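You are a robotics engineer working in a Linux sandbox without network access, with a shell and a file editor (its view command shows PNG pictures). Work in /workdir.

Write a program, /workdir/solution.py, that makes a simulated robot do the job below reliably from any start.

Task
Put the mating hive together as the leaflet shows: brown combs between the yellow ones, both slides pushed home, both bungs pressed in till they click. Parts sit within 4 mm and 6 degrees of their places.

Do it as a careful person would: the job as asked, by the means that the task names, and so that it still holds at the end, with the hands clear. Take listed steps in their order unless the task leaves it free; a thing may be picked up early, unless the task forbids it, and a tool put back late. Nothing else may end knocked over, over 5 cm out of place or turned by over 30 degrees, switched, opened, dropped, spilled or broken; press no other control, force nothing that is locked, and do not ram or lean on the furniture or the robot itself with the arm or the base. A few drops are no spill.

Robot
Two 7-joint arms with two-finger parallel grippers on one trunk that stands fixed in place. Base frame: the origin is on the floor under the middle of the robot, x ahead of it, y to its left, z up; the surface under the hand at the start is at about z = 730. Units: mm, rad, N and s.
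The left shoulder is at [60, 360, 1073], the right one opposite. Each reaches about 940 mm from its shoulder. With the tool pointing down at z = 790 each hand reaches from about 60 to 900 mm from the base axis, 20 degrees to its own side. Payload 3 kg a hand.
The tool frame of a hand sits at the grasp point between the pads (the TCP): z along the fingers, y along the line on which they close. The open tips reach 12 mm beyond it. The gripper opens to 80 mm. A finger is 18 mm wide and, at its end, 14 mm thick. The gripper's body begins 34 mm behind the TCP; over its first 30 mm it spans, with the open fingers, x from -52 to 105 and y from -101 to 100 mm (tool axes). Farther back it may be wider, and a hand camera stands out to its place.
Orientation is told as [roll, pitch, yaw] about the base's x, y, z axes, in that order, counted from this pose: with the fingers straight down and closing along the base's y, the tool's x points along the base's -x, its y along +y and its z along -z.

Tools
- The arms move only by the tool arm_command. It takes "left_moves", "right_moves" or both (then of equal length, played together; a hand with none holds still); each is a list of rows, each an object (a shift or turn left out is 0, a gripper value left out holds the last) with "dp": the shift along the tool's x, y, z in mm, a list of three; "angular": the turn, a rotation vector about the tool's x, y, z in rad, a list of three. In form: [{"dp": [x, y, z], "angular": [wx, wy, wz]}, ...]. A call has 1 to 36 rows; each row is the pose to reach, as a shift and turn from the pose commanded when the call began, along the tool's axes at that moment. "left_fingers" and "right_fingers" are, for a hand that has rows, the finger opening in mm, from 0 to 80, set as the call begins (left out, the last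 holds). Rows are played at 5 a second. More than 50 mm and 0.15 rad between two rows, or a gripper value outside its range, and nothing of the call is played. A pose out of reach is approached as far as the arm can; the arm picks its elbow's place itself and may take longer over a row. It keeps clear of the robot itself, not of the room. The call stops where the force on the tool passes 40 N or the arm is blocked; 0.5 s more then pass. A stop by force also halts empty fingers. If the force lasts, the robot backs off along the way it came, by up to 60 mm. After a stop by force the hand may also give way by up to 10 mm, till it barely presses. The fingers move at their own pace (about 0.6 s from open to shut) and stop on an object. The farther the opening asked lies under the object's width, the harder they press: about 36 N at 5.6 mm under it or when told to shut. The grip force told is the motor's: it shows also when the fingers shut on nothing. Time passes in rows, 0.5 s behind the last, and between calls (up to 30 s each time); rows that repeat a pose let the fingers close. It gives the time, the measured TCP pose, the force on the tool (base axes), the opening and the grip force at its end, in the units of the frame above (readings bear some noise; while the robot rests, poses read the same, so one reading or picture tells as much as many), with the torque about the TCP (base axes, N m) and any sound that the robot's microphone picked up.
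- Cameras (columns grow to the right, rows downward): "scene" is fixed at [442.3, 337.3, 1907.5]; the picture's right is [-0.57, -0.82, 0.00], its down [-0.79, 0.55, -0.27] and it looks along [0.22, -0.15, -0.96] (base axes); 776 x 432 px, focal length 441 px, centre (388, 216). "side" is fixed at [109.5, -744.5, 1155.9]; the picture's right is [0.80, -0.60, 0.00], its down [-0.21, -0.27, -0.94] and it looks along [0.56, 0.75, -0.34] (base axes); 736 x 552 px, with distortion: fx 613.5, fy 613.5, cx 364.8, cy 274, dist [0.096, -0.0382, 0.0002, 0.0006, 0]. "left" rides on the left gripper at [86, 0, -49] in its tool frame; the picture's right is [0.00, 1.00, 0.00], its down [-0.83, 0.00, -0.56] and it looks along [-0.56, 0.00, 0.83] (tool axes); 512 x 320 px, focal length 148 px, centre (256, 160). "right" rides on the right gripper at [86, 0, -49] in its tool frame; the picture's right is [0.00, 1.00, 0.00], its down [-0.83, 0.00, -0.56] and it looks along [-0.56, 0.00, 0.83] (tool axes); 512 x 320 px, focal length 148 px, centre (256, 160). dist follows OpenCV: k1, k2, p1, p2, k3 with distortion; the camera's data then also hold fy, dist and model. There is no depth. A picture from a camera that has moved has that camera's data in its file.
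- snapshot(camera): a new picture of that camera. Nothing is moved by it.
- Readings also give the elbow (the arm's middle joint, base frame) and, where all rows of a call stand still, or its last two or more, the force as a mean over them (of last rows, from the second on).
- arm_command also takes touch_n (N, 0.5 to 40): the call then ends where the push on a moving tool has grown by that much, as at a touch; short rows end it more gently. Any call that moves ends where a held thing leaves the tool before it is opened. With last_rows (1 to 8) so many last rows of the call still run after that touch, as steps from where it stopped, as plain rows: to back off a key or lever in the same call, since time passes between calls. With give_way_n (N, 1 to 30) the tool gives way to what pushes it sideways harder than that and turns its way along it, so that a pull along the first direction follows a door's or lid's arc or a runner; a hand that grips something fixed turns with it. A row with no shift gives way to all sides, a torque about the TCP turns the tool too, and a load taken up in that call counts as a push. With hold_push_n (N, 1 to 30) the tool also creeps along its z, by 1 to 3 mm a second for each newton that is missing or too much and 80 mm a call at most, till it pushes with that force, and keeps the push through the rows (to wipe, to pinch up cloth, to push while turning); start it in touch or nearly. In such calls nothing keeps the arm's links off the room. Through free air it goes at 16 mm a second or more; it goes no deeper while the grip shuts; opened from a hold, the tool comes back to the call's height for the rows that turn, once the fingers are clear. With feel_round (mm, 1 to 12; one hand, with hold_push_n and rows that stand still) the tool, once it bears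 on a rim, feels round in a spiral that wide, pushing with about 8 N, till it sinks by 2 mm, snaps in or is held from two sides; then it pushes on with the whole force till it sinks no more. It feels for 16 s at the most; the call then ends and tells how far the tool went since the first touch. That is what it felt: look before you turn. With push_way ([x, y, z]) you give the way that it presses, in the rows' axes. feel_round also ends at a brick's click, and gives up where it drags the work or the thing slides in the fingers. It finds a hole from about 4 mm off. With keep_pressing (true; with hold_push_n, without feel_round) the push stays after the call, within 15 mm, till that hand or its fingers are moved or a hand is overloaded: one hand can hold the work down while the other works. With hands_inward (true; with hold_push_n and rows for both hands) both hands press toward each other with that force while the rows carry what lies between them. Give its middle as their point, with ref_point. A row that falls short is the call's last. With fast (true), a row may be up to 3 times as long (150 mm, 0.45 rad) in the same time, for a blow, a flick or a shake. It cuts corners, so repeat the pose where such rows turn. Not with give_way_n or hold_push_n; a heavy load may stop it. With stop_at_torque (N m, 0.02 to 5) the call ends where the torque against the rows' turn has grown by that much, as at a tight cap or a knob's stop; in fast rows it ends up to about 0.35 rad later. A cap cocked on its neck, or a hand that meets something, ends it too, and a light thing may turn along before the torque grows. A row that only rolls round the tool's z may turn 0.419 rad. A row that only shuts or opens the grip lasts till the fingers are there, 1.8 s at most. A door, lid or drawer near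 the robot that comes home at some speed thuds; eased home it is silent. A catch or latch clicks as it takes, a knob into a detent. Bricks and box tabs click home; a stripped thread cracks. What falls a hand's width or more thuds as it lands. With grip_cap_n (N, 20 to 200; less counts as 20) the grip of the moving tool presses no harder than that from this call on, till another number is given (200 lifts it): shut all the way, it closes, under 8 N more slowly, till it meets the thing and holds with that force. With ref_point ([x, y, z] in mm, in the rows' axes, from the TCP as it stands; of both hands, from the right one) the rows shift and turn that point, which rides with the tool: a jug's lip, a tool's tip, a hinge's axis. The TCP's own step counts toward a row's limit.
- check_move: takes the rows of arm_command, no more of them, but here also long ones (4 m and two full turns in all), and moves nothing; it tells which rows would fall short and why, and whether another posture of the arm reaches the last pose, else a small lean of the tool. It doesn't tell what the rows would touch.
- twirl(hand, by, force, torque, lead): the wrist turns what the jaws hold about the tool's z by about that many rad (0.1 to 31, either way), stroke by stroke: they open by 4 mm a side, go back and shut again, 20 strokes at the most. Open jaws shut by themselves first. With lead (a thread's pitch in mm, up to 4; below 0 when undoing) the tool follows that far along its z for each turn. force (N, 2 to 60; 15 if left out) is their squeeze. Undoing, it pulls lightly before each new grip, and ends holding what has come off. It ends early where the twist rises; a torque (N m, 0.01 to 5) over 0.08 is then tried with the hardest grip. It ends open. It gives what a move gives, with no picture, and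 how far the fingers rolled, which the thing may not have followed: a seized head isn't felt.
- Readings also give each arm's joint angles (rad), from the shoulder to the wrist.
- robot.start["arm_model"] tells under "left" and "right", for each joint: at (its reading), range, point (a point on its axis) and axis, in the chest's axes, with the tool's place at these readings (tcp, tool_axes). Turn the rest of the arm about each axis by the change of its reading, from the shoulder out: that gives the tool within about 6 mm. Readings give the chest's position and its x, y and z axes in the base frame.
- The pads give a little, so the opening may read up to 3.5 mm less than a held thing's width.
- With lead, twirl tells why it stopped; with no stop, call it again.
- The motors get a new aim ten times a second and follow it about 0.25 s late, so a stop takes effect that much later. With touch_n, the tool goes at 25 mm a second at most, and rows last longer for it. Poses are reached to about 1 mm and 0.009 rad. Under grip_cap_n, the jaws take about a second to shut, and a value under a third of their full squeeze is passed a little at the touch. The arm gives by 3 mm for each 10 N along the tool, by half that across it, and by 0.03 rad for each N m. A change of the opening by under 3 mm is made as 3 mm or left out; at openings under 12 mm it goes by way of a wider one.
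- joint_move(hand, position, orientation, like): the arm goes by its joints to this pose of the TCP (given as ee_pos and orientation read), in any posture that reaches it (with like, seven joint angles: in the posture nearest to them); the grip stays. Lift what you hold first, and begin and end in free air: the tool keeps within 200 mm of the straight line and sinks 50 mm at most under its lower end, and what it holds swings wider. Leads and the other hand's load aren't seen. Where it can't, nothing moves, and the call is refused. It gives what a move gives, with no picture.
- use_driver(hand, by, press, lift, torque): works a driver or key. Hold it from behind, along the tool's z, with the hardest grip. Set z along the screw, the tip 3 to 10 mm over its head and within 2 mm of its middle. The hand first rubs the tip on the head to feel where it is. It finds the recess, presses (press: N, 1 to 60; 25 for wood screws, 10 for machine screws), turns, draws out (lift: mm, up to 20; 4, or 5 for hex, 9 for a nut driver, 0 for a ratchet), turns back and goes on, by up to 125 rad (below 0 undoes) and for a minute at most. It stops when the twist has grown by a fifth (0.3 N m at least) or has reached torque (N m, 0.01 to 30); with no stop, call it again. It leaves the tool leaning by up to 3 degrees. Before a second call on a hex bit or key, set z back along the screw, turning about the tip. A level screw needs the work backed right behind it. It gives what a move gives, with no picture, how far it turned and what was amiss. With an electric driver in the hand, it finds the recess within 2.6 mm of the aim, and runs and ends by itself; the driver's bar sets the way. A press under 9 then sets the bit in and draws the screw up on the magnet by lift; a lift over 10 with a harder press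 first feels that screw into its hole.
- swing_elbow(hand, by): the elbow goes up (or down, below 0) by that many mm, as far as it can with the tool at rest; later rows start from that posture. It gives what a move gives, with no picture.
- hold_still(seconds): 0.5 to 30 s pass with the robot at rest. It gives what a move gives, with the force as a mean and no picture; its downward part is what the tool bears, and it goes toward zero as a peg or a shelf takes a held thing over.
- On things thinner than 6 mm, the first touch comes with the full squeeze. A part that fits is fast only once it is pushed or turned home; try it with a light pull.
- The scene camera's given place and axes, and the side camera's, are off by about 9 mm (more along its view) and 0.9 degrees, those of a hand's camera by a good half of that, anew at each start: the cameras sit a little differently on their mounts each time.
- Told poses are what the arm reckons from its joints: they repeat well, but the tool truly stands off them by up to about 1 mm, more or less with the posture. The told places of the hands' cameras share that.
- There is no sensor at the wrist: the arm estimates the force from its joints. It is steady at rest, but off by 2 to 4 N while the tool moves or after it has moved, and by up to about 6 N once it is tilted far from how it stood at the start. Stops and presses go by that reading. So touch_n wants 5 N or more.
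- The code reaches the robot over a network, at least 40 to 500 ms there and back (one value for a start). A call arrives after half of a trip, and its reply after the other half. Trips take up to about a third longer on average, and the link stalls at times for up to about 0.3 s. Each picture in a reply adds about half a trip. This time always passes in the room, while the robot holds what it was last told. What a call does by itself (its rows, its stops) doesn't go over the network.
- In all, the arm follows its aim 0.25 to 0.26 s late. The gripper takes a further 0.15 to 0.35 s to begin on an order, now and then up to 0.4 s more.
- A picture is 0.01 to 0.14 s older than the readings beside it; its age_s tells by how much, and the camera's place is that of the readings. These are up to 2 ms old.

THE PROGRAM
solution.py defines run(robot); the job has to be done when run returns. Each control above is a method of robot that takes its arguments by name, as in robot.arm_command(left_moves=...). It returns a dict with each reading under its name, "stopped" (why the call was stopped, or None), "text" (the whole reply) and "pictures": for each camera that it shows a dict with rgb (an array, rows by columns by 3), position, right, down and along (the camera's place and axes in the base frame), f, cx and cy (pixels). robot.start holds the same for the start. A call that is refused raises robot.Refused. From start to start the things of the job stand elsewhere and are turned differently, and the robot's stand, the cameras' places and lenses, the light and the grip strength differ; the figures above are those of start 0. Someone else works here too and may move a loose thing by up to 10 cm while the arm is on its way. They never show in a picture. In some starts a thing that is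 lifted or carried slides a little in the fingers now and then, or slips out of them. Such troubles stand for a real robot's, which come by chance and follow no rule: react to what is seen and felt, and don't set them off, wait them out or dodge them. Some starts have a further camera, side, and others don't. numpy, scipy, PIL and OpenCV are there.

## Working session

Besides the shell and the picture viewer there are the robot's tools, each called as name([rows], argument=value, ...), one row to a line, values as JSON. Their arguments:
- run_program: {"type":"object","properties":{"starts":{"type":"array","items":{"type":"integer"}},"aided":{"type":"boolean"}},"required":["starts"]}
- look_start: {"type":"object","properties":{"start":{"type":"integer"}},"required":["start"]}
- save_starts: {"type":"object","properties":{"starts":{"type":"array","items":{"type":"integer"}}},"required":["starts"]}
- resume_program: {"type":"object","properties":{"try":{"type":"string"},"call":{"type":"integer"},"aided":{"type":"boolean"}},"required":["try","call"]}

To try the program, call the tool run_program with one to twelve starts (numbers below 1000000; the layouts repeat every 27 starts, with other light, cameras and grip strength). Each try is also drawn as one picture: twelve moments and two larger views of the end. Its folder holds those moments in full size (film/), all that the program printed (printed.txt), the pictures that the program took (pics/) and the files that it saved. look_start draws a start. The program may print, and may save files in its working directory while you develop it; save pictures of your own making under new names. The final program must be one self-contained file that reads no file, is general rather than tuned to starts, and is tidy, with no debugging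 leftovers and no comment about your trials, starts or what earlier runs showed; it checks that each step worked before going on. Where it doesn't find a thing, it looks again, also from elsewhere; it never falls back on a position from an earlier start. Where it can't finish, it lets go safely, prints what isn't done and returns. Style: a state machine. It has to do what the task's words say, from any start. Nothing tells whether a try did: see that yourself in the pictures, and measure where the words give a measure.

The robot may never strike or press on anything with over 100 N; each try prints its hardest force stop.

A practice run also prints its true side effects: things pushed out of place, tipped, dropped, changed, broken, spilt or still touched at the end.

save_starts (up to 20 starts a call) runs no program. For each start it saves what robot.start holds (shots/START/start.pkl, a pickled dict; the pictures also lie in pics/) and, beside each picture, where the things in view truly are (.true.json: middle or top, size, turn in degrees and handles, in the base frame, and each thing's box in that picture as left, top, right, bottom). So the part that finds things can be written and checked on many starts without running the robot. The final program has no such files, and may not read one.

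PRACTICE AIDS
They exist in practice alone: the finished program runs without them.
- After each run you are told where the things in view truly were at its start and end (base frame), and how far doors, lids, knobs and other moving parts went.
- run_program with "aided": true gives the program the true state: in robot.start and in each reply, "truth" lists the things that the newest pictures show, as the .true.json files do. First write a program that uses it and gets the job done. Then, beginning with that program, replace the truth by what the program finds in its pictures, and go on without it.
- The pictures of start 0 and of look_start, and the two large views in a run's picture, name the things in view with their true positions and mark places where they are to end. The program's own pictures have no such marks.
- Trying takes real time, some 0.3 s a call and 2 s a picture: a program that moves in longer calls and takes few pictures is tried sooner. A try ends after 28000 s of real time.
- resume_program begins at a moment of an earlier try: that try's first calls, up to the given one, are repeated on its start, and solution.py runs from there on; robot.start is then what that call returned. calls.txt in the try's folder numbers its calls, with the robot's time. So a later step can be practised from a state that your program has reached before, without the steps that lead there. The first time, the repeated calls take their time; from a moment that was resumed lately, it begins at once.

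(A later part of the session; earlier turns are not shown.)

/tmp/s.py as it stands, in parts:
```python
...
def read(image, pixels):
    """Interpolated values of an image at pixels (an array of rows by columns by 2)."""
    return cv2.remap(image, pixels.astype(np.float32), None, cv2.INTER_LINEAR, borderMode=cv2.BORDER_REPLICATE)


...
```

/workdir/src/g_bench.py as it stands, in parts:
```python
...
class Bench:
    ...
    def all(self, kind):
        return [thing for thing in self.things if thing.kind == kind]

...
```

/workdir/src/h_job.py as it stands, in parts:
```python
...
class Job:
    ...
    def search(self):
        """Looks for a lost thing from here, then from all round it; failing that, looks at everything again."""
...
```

```bash
cd /workdir && dev/lg 048_start273 209 200 | grep -v "miss\|see v.* body" | cut -c1-170 | awk 'NR<=30 || (NR>105 && NR<150)'
```

```text
INSERT [queen grid] #210 472s cpu67
   see v[211, 212] grid(held) m0.69 w0.64 n154 g0.9 d[ 0.  -0.2  1.5] 0.4deg err[-1.1 -0.7 -1.7] yaw-89/-90 tilt1
     #213 474s r 9r {touch_n: 9} [732.8, -70.4, 941.6] F[-1.2, -0.5, 2.1] op4.0  
     #214 476s r 2r {touch_n: 9} [732.8, -70.3, 941.6] F[-1.2, -0.5, 2.0] op4.0  
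   see v[215, 216] grid(held) m0.71 w0.65 n146 g0.8 d[-0.  0. -0.] 0.0deg err[-0.6 -0.8 -1.7] yaw-89/-89 tilt1
     #217 479s r 11r {touch_n: 8} [733.7, -69.5, 935.0] F[-3.3, -1.1, 8.4] op4.0  
   see v[218, 219] grid(held) m0.70 w0.63 n140 g0.8 d[ 0.  0. -0.] 0.0deg err[-0.6 -1.1 -1.3] yaw-89/-89 tilt1
     #220 481s r 4r {touch_n: 9} [731.9, -70.3, 936.1] F[-0.3, -0.1, -0.4] op4.0  
   see v[221, 222] grid(held) m0.66 w0.63 n145 g0.8 d[-0. -0. -0.] 0.0deg err[-1.1 -1.  -1.2] yaw-89/-89 tilt0
     #223 482s r 4r {touch_n: 9} [732.4, -70.2, 941.6] F[-1.5, -1.4, 0.9] op4.0  
   see v[224, 225] grid(held) m0.70 w0.65 n146 g0.8 d[-0.  0.  0.] 0.0deg err[-1.1 -0.9 -1.7] yaw-89/-89 tilt1
     #226 486s r 11r {touch_n: 8} [733.2, -69.9, 934.5] F[-2.4, -1.3, 5.8] op4.0  
   see v[227, 228] grid(held) m0.71 w0.63 n139 g0.8 d[ 0. -0.  0.] 0.0deg err[-0.8 -1.6 -0.8] yaw-89/-89 tilt2
     #229 488s r 4r {touch_n: 9} [732.4, -71.3, 937.2] F[0.1, -0.8, 0.8] op4.0  
   see v[230, 231] grid(held) m0.67 w0.62 n148 g0.8 d[0. 0. 0.] 0.0deg err[-0.6 -1.1 -1.1] yaw-89/-89 tilt1
     #232 489s r 3r {touch_n: 9} [732.4, -71.1, 941.4] F[-0.8, -1.7, 1.5] op4.0  
   see v[233, 234] grid(held) m0.67 w0.63 n147 g0.8 d[-0.  0. -0.] 0.0deg err[-1.3 -0.8 -1.9] yaw-89/-89 tilt1
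     #235 493s r 11r {touch_n: 8} [733.1, -70.9, 934.2] F[-2.5, -1.9, 7.2] op4.0  
   see v[236, 237] grid(held) m0.67 w0.63 n138 g0.8 d[ 0.  0. -0.] 0.0deg err[-1.1 -1.6 -1.1] yaw-89/-89 tilt2
     #238 495s r 5r {touch_n: 9} [733.1, -68.9, 937.4] F[0.3, -1.4, 0.3] op4.0  
   see v[239, 240] grid(held) m0.70 w0.63 n145 g0.8 d[ 0. -0. -0.] 0.0deg err[-1.1 -1.5 -1.9] yaw-89/-89 tilt1
     #241 496s r 3r {touch_n: 9} [732.4, -68.5, 941.3] F[-0.4, -1.4, -0.9] op4.0  
   see v[242, 243] grid(held) m0.73 w0.66 n147 g0.8 d[0. 0. 0.] 0.0deg err[-1.2 -1.1 -1. ] yaw-89/-90 tilt1
     #244 500s r 11r {touch_n: 8} [732.4, -68.0, 934.1] F[-2.5, -1.4, 6.4] op4.0  
   see v[245, 246] grid(held) m0.72 w0.61 n134 g0.8 d[0. 0. 0.] 0.0deg err[-1.9 -1.6 -1.2] yaw-89/-90 tilt2
     #247 502s r 5r {touch_n: 9} [733.8, -70.2, 937.8] F[-0.7, -1.5, 0.7] op4.0  
   see v[248, 249] grid(held) m0.68 w0.63 n146 g0.8 d[ 0. -0.  0.] 0.0deg err[-0.9 -1.  -1.5] yaw-89/-89 tilt1
     #250 504s r 3r {touch_n: 9} [733.5, -68.9, 940.9] F[0.6, -0.8, -1.8] op4.0  
   see v[251, 252] grid(held) m0.72 w0.66 n153 g0.8 d[ 0.  0. -0.] 0.0deg err[-1.1 -0.7 -1.4] yaw-89/-89 tilt1
     #253 507s r 11r {touch_n: 8} [734.4, -69.5, 934.3] F[-1.8, -0.8, 2.5] op4.0 [stopped in row 10 (right hand): TOUCH] 
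     #356 594s r 3r {touch_n: 9} [733.5, -68.8, 941.4] F[-0.2, -0.8, 1.5] op4.0  
   see v[357, 358] grid(held) m0.72 w0.66 n154 g0.8 d[ 0. -0.  0.] 0.0deg err[-1.4 -1.1 -1.8] yaw-89/-89 tilt1
     #359 598s r 11r {touch_n: 8} [734.3, -68.2, 934.4] F[-2.4, -1.6, 7.7] op4.0  
   see v[360, 361] grid(held) m0.72 w0.65 n143 g0.8 d[ 0.  0. -0.] 0.0deg err[-1.3 -0.5 -1.8] yaw-89/-89 tilt1
     #362 600s r 4r {touch_n: 9} [733.0, -71.6, 937.3] F[-0.3, 0.5, -0.7] op4.0  
   see v[363, 364] grid(held) m0.66 w0.62 n152 g0.8 d[-0.  0.  0.] 0.0deg err[-0.9 -0.9 -1.9] yaw-89/-89 tilt1
     #365 601s r 3r {touch_n: 9} [733.3, -70.2, 940.8] F[-0.3, -1.3, 0.4] op4.0  
   see v[366, 367] grid(held) m0.68 w0.62 n114 g0.8 d[ 0. -0. -0.] 0.0deg err[-1.6 -0.5 -1.4] yaw-89/-89 tilt1
     #368 604s r 11r {touch_n: 8} [735.0, -70.9, 934.2] F[-1.3, -0.1, 1.7] op4.0 [stopped in row 11 (right hand): TOUCH] 
     #369 606s r 5r  [734.7, -71.1, 936.9] F[-1.5, -0.1, 1.6] op4.0  
   see v[370, 371] grid(held) m0.67 w0.62 n147 g0.8 d[-0.  0.  0.] 0.0deg err[-1.7 -1.3 -1.3] yaw-89/-89 tilt2
     #372 608s r 4r {touch_n: 9} [731.9, -69.0, 941.1] F[-0.2, 0.4, 0.3] op4.0  
   see v[373, 374] grid(held) m0.72 w0.66 n152 g0.8 d[-0.  0.  0.] 0.0deg err[-0.9 -0.3 -1.1] yaw-89/-89 tilt1
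     #375 612s r 11r {touch_n: 8} [731.3, -69.3, 934.0] F[-1.5, -0.7, 3.0] op4.0 [stopped in row 11 (right hand): TOUCH] 
     #376 613s r 4r  [731.5, -69.5, 937.2] F[0.8, -0.4, 0.5] op4.0  
   see v[377, 378] grid(held) m0.70 w0.64 n151 g0.8 d[ 0. -0. -0.] 0.0deg err[-0.8 -0.8 -1. ] yaw-89/-89 tilt2
     #379 615s r 4r {touch_n: 9} [733.1, -71.9, 941.0] F[0.0, 0.2, -0.6] op4.0  
   see v[380, 381] grid(held) m0.67 w0.63 n152 g0.8 d[ 0.  0. -0.] 0.0deg err[-1.6 -1.1 -1.2] yaw-89/-89 tilt1
     #382 618s r 11r {touch_n: 8} [734.1, -71.2, 934.1] F[-2.6, -2.3, -0.2] op4.0 [stopped in row 11 (right hand): TOUCH] 
     #383 620s r 4r  [734.2, -71.1, 937.0] F[-1.3, -2.0, 1.4] op4.0  
   see v[384, 385] grid(held) m0.66 w0.62 n149 g0.8 d[-0.  0.  0.] 0.0deg err[-1.1 -0.4 -1.2] yaw-89/-89 tilt2
     #386 622s r 3r {touch_n: 9} [735.1, -69.8, 940.9] F[-1.7, -0.1, -1.3] op4.0  
   see v[387, 388] grid(held) m0.71 w0.65 n154 g0.8 d[0. 0. 0.] 0.0deg err[-1.6 -1.1 -1.3] yaw-89/-89 tilt1
     #389 625s r 11r {touch_n: 8} [735.2, -69.4, 934.0] F[0.0, -1.0, 0.6] op4.0 [stopped in row 11 (right hand): TOUCH] 
     #390 626s r 5r  [735.0, -69.3, 937.4] F[-0.4, -0.7, -0.9] op4.0  
   see v[391, 392] grid(held) m0.73 w0.63 n150 g0.8 d[-0. -0. -0.] 0.0deg err[-1.4 -0.6 -1.8] yaw-89/-89 tilt2
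     #393 628s r 4r {touch_n: 9} [732.0, -68.3, 940.8] F[0.8, 0.2, -1.5] op4.0  
   see v[394, 395] grid(held) m0.70 w0.65 n152 g0.8 d[0. 0. 0.] 0.0deg err[-1.8 -0.6 -1.4] yaw-89/-89 tilt1
     #396 631s r 11r {touch_n: 8} [732.8, -68.3, 934.4] F[-1.3, -1.3, 4.0] op4.0 [stopped in row 10 (right hand): TOUCH] 
     #397 633s r 5r  [732.6, -68.1, 937.4] F[-0.2, -2.1, -1.1] op4.0  
   see v[398, 399] grid(held) m0.71 w0.63 n151 g0.8 d[ 0. -0. -0.] 0.0deg err[-1.1 -0.4 -1.8] yaw-89/-89 tilt1
     #400 635s r 3r {touch_n: 9} [731.3, -71.0, 940.8] F[-0.1, -0.4, 0.2] op4.0  
   see v[401, 402] grid(held) m0.67 w0.62 n152 g0.8 d[-0.  0. -0.] 0.0deg err[-1.4 -0.3 -1.4] yaw-89/-89 tilt1
     #403 638s r 11r {touch_n: 8} [730.2, -70.7, 933.5] F[-0.6, -1.6, 0.8] op4.0 [stopped in row 11 (right hand): TOUCH] 
     #404 640s r 5r  [730.5, -70.5, 936.9] F[-1.2, -0.4, 1.4] op4.0  
   see v[405, 406] grid(held) m0.67 w0.62 n150 g0.8 d[ 0.  0. -0.] 0.0deg err[-1.3 -0.6 -1.3] yaw-89/-90 tilt1
```

```bash
cd /workdir && dev/lg 048_start273 605 45 | cut -c1-170; dev/lg 048_start281 425 30 | cut -c1-170
```

```text
CARRY [crown board] #605 932s cpu90
     #606 934s l 8r  [860.5, 450.6, 777.4] F[-0.7, 0.0, -2.5] op55.7  
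     #607 941s l 28r  [733.6, -7.9, 909.2] F[0.7, -0.9, -1.5] op55.7  
INSERT [crown board] #607 941s cpu90
   see v[608, 609] crown(held) m0.54 w0.42 n325 g0.6 d[-0.1 -0.4  2.1] 0.7deg err[ 2.3 -0.3  0.6] yaw-88/-89 tilt0
   see v[608, 609] body m0.66 w0.55 n386 g0.7 d[-0.9 -0.4 -0.1] 0.1deg err[-0.4 -0.2  0.5] yaw-89/-89 tilt0
     #610 945s l 7r {touch_n: 9} [732.5, -7.8, 890.2] F[-0.2, -1.7, -1.2] op55.7  
     #611 946s l 2r {touch_n: 9} [731.3, -7.8, 890.0] F[-0.1, -1.3, -1.4] op55.7  
   see v[612, 613] crown(held) m0.40 w0.26 n332 g0.6 d[0. 0. 0.] 0.0deg err[ 2.2 -0.2  0.4] yaw-89/-89 tilt1
   see v[612, 613] body m0.72 w0.63 n230 g0.7 d[0.4 0.  0. ] 0.0deg err[-0.1 -0.2  0.5] yaw-89/-89 tilt0
     #614 951s l 7r {touch_n: 8} [731.7, -7.4, 884.7] F[0.2, -1.3, -1.7] op55.7  
   see v[615, 616] crown(held) m0.41 w0.30 n332 g0.6 d[0. 0. 0.] 0.0deg err[2.6 0.2 1.1] yaw-89/-89 tilt1
   see v[615, 616] body m0.67 w0.57 n223 g0.8 d[-0.1  0.2 -0. ] 0.1deg err[-0.1 -0.1  0.5] yaw-89/-89 tilt0
     #617 956s l 6r {touch_n: 7} [731.6, -7.7, 883.0] F[-0.5, -0.9, 2.8] op55.7  
RELEASE [crown board] #617 956s cpu98
     #618 958s l 4r {fingers: 78.0} [731.5, -7.6, 883.1] F[-0.3, -1.4, -0.8] op77.7  
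     #619 960s l 7r  [731.7, -7.4, 927.1] F[0.2, -0.3, -0.5] op77.7  
CHECK [crown board] #619 960s cpu98
   see v[620, 621] body m0.75 w0.67 n244 g0.8 d[-0.1 -0.  -0. ] 0.0deg err[-0.2 -0.1  0.5] yaw-89/-89 tilt0
   see v[620, 621] crown m0.70 w0.68 n417 g0.6 d[-2.7  0.   0.6] 0.3deg err[ 0.6 -0.1  1. ] yaw-89/-89 tilt0
   miss crown out 1.0 aside 2.4 deg 0.2 False
     #622 963s l 7r  [731.6, -7.0, 976.7] F[-2.5, -0.5, 0.5] op77.7  
   see v[623, 624] body m0.80 w0.69 n410 g0.9 d[-0.   0.2  0. ] 0.0deg err[-0.2  0.1  0.5] yaw-89/-89 tilt0
   see v[623, 624] crown m0.72 w0.68 n808 g0.9 d[-0.  -0.  -0.1] 0.0deg err[0.5 0.1 0.9] yaw-89/-89 tilt0
   miss crown out 0.9 aside 2.5 deg 0.2 False
crown board: it isnt home
RECOVER [crown board] #624 963s cpu99
   TRUE [(crown, [729.0, -8.0, 868.0], -89.0, 0)]
CHOOSE [crown board] #625 963s cpu99
PLAN [crown board] #625 963s cpu99
   plan crown left (729.6 -7.9 855.9 y-89.4 l0.1) -> (732.0 -7.7 855.0 y-89.2 l0.0) grip [ 0.  0. 24.]  tilt 0
APPROACH [crown board] #625 963s cpu99
     #626 968s l 19r {fingers: 40.0} [729.9, -7.0, 949.6] F[-1.3, -1.1, 0.6] op39.6  
   see v[627, 628] body m0.75 w0.54 n79 g3.8 d[-0. -0.  0.] 0.0deg err[-0.2  0.1  0.5] yaw-89/-89 tilt0
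   see v[627, 628] crown m0.75 w0.68 n245 g1.0 d[-0.   0.5  0.1] 0.2deg err[0.5 0.6 1.1] yaw-89/-89 tilt0
GRIP [crown board] #628 968s cpu99
     #629 971s l 6r  [728.9, -7.3, 907.8] F[-1.0, -1.1, 0.8] op39.6  
   see v[630] body m0.00 w0.50 n0 g0.0 d[ 0. -0.  0.] 0.0deg err[-0.2  0.1  0.5] yaw-89/-89 tilt0
   see v[630] crown m0.78 w0.71 n164 g0.6 d[0.1 0.2 0.2] 0.3deg err[0.6 0.8 1.3] yaw-89/-89 tilt0
     #631 974s l 13r {touch_n: 9} [729.5, -7.7, 880.2] F[-1.5, -0.5, 0.1] op39.6  
     #632 976s l 4r {fingers: 0.0} [729.4, -7.7, 880.2] F[-1.4, 0.3, -0.1] op15.6  
CARRY [crown board] #632 976s cpu99
     #633 978s l 8r  [729.8, -7.2, 901.5] F[-1.6, 0.6, -2.0] op15.6  
     #634 979s l 2r  [732.0, -8.6, 906.8] F[-1.9, -0.4, -2.2] op15.6  
INSERT [crown board] #634 979s cpu99
RELEASE [crown board] #431 851s cpu100
     #432 852s l 4r {fingers: 40.0} [732.5, 18.5, 877.2] F[-1.2, -1.5, -0.5] op39.6  
     #433 854s l 7r  [732.1, 18.4, 922.5] F[0.7, -0.4, -1.0] op39.6  
CHECK [crown board] #433 854s cpu100
   see v[434, 435] body m0.77 w0.68 n77 g3.8 d[-2.7 -1.2  0. ] 0.6deg err[-1.4 -1.8  0.5] yaw-89/-89 tilt0
   see v[434, 435] crown m0.79 w0.66 n208 g0.9 d[ 2.6 -0.2  1.3] 0.9deg err[ 0.8 -0.6 -0.1] yaw-89/-90 tilt0
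   miss crown out -0.1 aside 3.0 deg 0.8 False
     #436 857s l 7r  [732.6, 18.3, 971.8] F[-0.4, -0.8, 1.7] op39.6  
   see v[437, 438] body m0.79 w0.72 n198 g1.6 d[0.5 0.1 0. ] 0.1deg err[-0.9 -1.7  0.5] yaw-89/-89 tilt0
   see v[437, 438] crown m0.80 w0.71 n424 g1.0 d[-0.2  0.3  0.2] 0.2deg err[ 1.  -0.3  0.1] yaw-89/-90 tilt0
   miss crown out 0.1 aside 2.8 deg 0.6 False
crown board: it isnt home
RECOVER [crown board] #438 857s cpu100
   TRUE [(crown, [732.0, 18.0, 868.0], -90.0, 0)]
CHOOSE [crown board] #439 857s cpu100
PLAN [crown board] #439 857s cpu100
   plan crown left (733.0 17.8 855.1 y-90.0 l0.1) -> (730.3 17.5 855.0 y-89.4 l0.0) grip [ 0.  0. 24.]  tilt 0
APPROACH [crown board] #439 857s cpu100
     #440 859s l 3r {fingers: 40.0} [733.3, 17.6, 949.5] F[-0.2, -0.4, -1.1] op39.6  
   see v[441, 442] body m0.79 w0.66 n86 g1.8 d[ 0.1  0.  -0. ] 0.0deg err[-0.8 -1.7  0.5] yaw-89/-89 tilt0
   see v[441, 442] crown m0.80 w0.69 n209 g1.1 d[-0.2  0.2  0.1] 0.2deg err[ 0.9 -0.1  0.2] yaw-89/-90 tilt0
GRIP [crown board] #442 859s cpu101
     #443 862s l 6r  [732.8, 17.4, 907.6] F[-1.3, -0.2, 0.4] op39.6  
   see v[444] body m0.00 w0.50 n0 g0.0 d[-0. -0. -0.] 0.0deg err[-0.8 -1.7  0.5] yaw-89/-89 tilt0
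   see v[444] crown m0.83 w0.61 n148 g0.7 d[-0.1  0.   0.2] 0.3deg err[ 0.8 -0.   0.4] yaw-89/-90 tilt0
     #445 865s l 13r {touch_n: 9} [732.4, 18.2, 879.2] F[-1.0, -0.6, -0.8] op39.6  
     #446 867s l 4r {fingers: 0.0} [732.4, 18.2, 879.3] F[-1.1, -0.6, -0.6] op15.8  
CARRY [crown board] #446 867s cpu101
     #447 869s l 8r  [732.7, 18.3, 901.2] F[-0.5, -1.8, -2.5] op15.8  
     #448 870s l 2r  [730.3, 17.9, 906.8] F[-0.7, -1.7, -3.1] op15.8  
```

```bash
cd /workdir && python - <<'E'
import re
L=open('runs/048_start273/log.txt').read().splitlines()
a=[i for i,l in enumerate(L) if l.startswith('INSERT [queen grid]')][0]
b=[i for i,l in enumerate(L) if l.startswith('RELEASE [queen grid]')][-1]
last=[]
for i in range(a,b):
    l=L[i]
    if "'touch_n': 8" in l:
        g=[x for x in L[i-3:i] if 'see' in x]
        print(re.sub(r"\{.*\}",'',l)[5:70],'T' if 'TOUCH' in l else '',[re.search(r'err\[[^\]]*\] yaw\S+ tilt\d+',x)[0] for x in g])
    elif re.match('[A-Z]|queen|   plan',l):print(l[:150])
E
```

```text
INSERT [queen grid] #210 472s cpu67
#217 479s r 11r  [733.7, -69.5, 935.0] F[-3.3, -1.1, 8.4] op4.0    ['err[-0.6 -0.8 -1.7] yaw-89/-89 tilt1', 'err[ 1.3 -1.3  0.5] yaw-89/-90 tilt0']
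#226 486s r 11r  [733.2, -69.9, 934.5] F[-2.4, -1.3, 5.8] op4.0    ['err[-1.1 -0.9 -1.7] yaw-89/-89 tilt1', 'err[ 1.7 -1.2  0.5] yaw-89/-90 tilt0']
#235 493s r 11r  [733.1, -70.9, 934.2] F[-2.5, -1.9, 7.2] op4.0    ['err[-1.3 -0.8 -1.9] yaw-89/-89 tilt1', 'err[ 1.6 -1.2  0.5] yaw-89/-90 tilt0']
#244 500s r 11r  [732.4, -68.0, 934.1] F[-2.5, -1.4, 6.4] op4.0    ['err[-1.2 -1.1 -1. ] yaw-89/-90 tilt1', 'err[ 1.4 -1.4  0.5] yaw-89/-90 tilt0']
#253 507s r 11r  [734.4, -69.5, 934.3] F[-1.8, -0.8, 2.5] op4.0 [ T ['err[-1.1 -0.7 -1.4] yaw-89/-89 tilt1', 'err[ 1.5 -1.1  0.5] yaw-89/-90 tilt0']
#260 513s r 11r  [731.0, -69.7, 934.2] F[0.4, -0.6, 0.9] op4.0 [' T ['err[-1.5 -1.5 -1. ] yaw-89/-89 tilt1', 'err[ 1.5 -1.4  0.5] yaw-89/-90 tilt0']
#267 520s r 11r  [734.7, -71.2, 934.1] F[-1.2, 0.5, 5.5] op4.0    ['err[-1.7 -1.3 -1.2] yaw-89/-89 tilt1', 'err[ 1.6 -1.3  0.5] yaw-89/-90 tilt0']
#276 527s r 11r  [734.2, -68.6, 933.9] F[-1.5, -1.3, 4.7] op4.0    ['err[-1.8 -0.7 -1.3] yaw-89/-89 tilt2', 'err[ 1.4 -1.2  0.5] yaw-89/-90 tilt0']
#285 534s r 11r  [731.8, -68.8, 933.6] F[-0.8, -0.5, 1.4] op4.0 [ T ['err[-1.3 -0.5 -1.4] yaw-89/-89 tilt2', 'err[ 1.6 -1.1  0.5] yaw-89/-90 tilt0']
#292 540s r 11r  [731.3, -70.4, 933.9] F[0.0, -0.3, 2.0] op4.0 [' T ['err[-1.6 -0.8 -1.6] yaw-89/-89 tilt2', 'err[ 1.3 -1.3  0.5] yaw-89/-90 tilt0']
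#299 547s r 11r  [732.8, -72.5, 933.6] F[-2.8, -1.1, 6.5] op4.0    ['err[-1.6 -1.2 -1.8] yaw-89/-90 tilt2', 'err[ 1.3 -1.2  0.5] yaw-89/-90 tilt0']
#308 554s r 11r  [732.9, -66.9, 933.5] F[0.6, -0.6, 5.1] op4.0    ['err[-1.7 -0.8 -1.1] yaw-89/-89 tilt2', 'err[ 1.5 -1.2  0.5] yaw-89/-90 tilt0']
#314 559s r 11r  [735.5, -69.3, 934.0] F[-0.5, -0.7, 1.8] op4.0 [ T ['err[-1.8 -1.9 -1.5] yaw-89/-89 tilt2', 'err[ 1.3 -1.2  0.5] yaw-89/-90 tilt0']
#321 566s r 11r  [730.0, -69.5, 933.3] F[-1.7, -1.0, 6.1] op4.0    ['err[-1.8 -1.7 -1.1] yaw-89/-89 tilt2', 'err[ 1.6 -1.1  0.5] yaw-89/-90 tilt0']
queen grid: it doesn't go in
RECOVER [queen grid] #323 566s cpu75
CARRY [queen grid] #325 568s cpu75
INSERT [queen grid] #327 571s cpu75
#334 578s r 11r  [731.9, -70.2, 934.9] F[-2.6, 0.3, 3.5] op4.0 [' T ['err[-0.6 -0.3 -1.6] yaw-89/-89 tilt1', 'err[ 1.4 -1.3  0.5] yaw-89/-90 tilt0']
#341 584s r 11r  [734.1, -70.1, 934.5] F[-2.2, -0.4, 7.1] op4.0    ['err[-0.6 -0.4 -2. ] yaw-89/-89 tilt1', 'err[ 1.4 -1.3  0.5] yaw-89/-90 tilt0']
#350 591s r 11r  [732.3, -71.0, 934.8] F[0.2, 0.3, 6.8] op4.0    ['err[-1.3 -0.4 -1.5] yaw-89/-89 tilt1', 'err[ 1.3 -1.2  0.5] yaw-89/-90 tilt0']
#359 598s r 11r  [734.3, -68.2, 934.4] F[-2.4, -1.6, 7.7] op4.0    ['err[-1.4 -1.1 -1.8] yaw-89/-89 tilt1', 'err[ 1.5 -1.4  0.5] yaw-89/-90 tilt0']
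#368 604s r 11r  [735.0, -70.9, 934.2] F[-1.3, -0.1, 1.7] op4.0 [ T ['err[-1.6 -0.5 -1.4] yaw-89/-89 tilt1', 'err[ 1.6 -1.3  0.5] yaw-89/-90 tilt0']
#375 612s r 11r  [731.3, -69.3, 934.0] F[-1.5, -0.7, 3.0] op4.0 [ T ['err[-0.9 -0.3 -1.1] yaw-89/-89 tilt1', 'err[ 1.4 -1.   0.5] yaw-89/-90 tilt0']
#382 618s r 11r  [734.1, -71.2, 934.1] F[-2.6, -2.3, -0.2] op4.0  T ['err[-1.6 -1.1 -1.2] yaw-89/-89 tilt1', 'err[ 1.3 -1.1  0.5] yaw-89/-90 tilt0']
#389 625s r 11r  [735.2, -69.4, 934.0] F[0.0, -1.0, 0.6] op4.0 [' T ['err[-1.6 -1.1 -1.3] yaw-89/-89 tilt1', 'err[ 1.5 -1.3  0.5] yaw-89/-90 tilt0']
#396 631s r 11r  [732.8, -68.3, 934.4] F[-1.3, -1.3, 4.0] op4.0 [ T ['err[-1.8 -0.6 -1.4] yaw-89/-89 tilt1', 'err[ 1.7 -1.4  0.5] yaw-89/-90 tilt0']
#403 638s r 11r  [730.2, -70.7, 933.5] F[-0.6, -1.6, 0.8] op4.0 [ T ['err[-1.4 -0.3 -1.4] yaw-89/-89 tilt1', 'err[ 1.4 -1.3  0.5] yaw-89/-90 tilt0']
#410 645s r 11r  [733.2, -72.6, 934.5] F[1.2, -1.3, 2.8] op4.0 [' T ['err[-2.  -0.3 -2.1] yaw-89/-90 tilt1', 'err[ 1.6 -1.1  0.5] yaw-89/-90 tilt0']
#417 651s r 11r  [734.1, -67.1, 934.1] F[-2.6, -0.9, 4.4] op4.0    ['err[-1.4 -0.6 -1.2] yaw-89/-89 tilt2', 'err[ 1.6 -1.   0.5] yaw-89/-90 tilt0']
#426 658s r 11r  [735.7, -71.0, 934.1] F[0.3, -0.5, 1.0] op4.0 [' T ['err[-1.6 -0.1 -1.8] yaw-89/-90 tilt1', 'err[ 1.4 -1.2  0.5] yaw-89/-90 tilt0']
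#433 665s r 11r  [729.8, -68.7, 929.9] F[-0.8, -0.7, 0.0] op4.0    ['err[-1.9 -1.  -1.5] yaw-89/-90 tilt2', 'err[ 1.4 -1.4  0.5] yaw-89/-90 tilt0']
```

```bash
cd /workdir && cat > dev/t_tries.py <<'E'
import re,glob,sys,numpy as np,collections
T=collections.defaultdict(list);E=collections.defaultdict(list)
for f in sorted(sum((glob.glob('/workdir/runs/%s*/log.txt'%p) for p in sys.argv[1:]),[])):
    L=open(f).read().splitlines();cur=None
    for i,l in enumerate(L):
        m=re.match(r'([A-Z]+) \[(.*?)\]',l)
        if m:
            if m[1]=='INSERT' and cur is None: cur=[m[2].split()[0]+m[2].split()[-1][:5]*(m[2].startswith('yellow')),0]
            elif m[1]=='RELEASE' and cur: 
                if cur[1]:T[cur[0]].append(cur[1])
                cur=None
        elif cur and "'touch_n': 8" in l:
            cur[1]+=1
            if cur[1]==1:
                g=[re.search(r'err\[([^\]]*)\]',x) for x in L[i-2:i] if 'see' in x]
                if len(g)==2 and all(g): E[cur[0]+' '+l.split()[2]].append(np.array(g[0][1].split(),float)-np.array(g[1][1].split(),float))
for k,v in T.items():print(k,sorted(collections.Counter(v).items()))
for k,v in sorted(E.items()):v=np.array(v);print(k,len(v),np.median(v,0).round(1),v.std(0).round(1))
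E
python dev/t_tries.py 04[0-5] 048
```

```text
floor [(1, 45), (2, 5), (4, 1), (6, 1)]
entrance [(1, 49), (2, 2), (3, 1)]
queen [(1, 54), (2, 3), (4, 1), (6, 1), (9, 1), (28, 1)]
feeder [(1, 45)]
brown [(1, 132), (2, 2), (13, 1)]
yellowgrid [(1, 44), (3, 1)]
yellowentra [(1, 45)]
crown [(1, 57)]
bung [(1, 89), (4, 1)]
roof [(2, 45), (15, 2), (30, 1)]
brown l 119 [ 0.6  0.8 -1.3] [11.5 17.8  2.9]
brown r 16 [ 0.4  0.7 -1.2] [1.  0.7 0.3]
bung l 2 [-0.9  0.  -1.4] [0.7 0.1 0.5]
bung r 88 [ 0.  -0.2 -1. ] [0.6 0.6 0.6]
crown l 51 [-0.3  0.4  0. ] [0.9 0.7 0.5]
crown r 6 [-0.5  0.7  0.3] [0.6 1.3 0.4]
entrance l 52 [-0.  -0.6 -0.8] [0.5 0.6 0.7]
feeder r 45 [-0.4  1.1 -0.9] [0.6 0.5 0.5]
floor l 12 [ 0.6  0.5 -0.5] [0.6 0.5 0.4]
floor r 40 [ 0.6  0.5 -0.2] [0.6 0.5 0.6]
queen l 10 [ 0.4 -0.3 -1. ] [20.9 51.6 24.9]
queen r 51 [-0.3  0.3 -0.8] [0.8 0.6 0.6]
roof r 48 [ 0.   0.6 -0.4] [0.8 0.9 0.5]
yellowentra l 42 [ 0.6  0.4 -1.5] [1.  0.6 1.1]
yellowentra r 3 [ 0.8  0.3 -0.8] [0.3 0.1 0.3]
yellowgrid l 31 [ 0.2  0.  -1. ] [0.8 0.8 0.7]
yellowgrid r 14 [ 0.4  0.3 -1. ] [0.9 0.5 0.6]
```

```bash
cd /workdir && cat src/*.py | awk 'length>130' ; ./mk2 "dict(calls=1500, sb=12, clock=3200)"
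```

```text
(no output)
```

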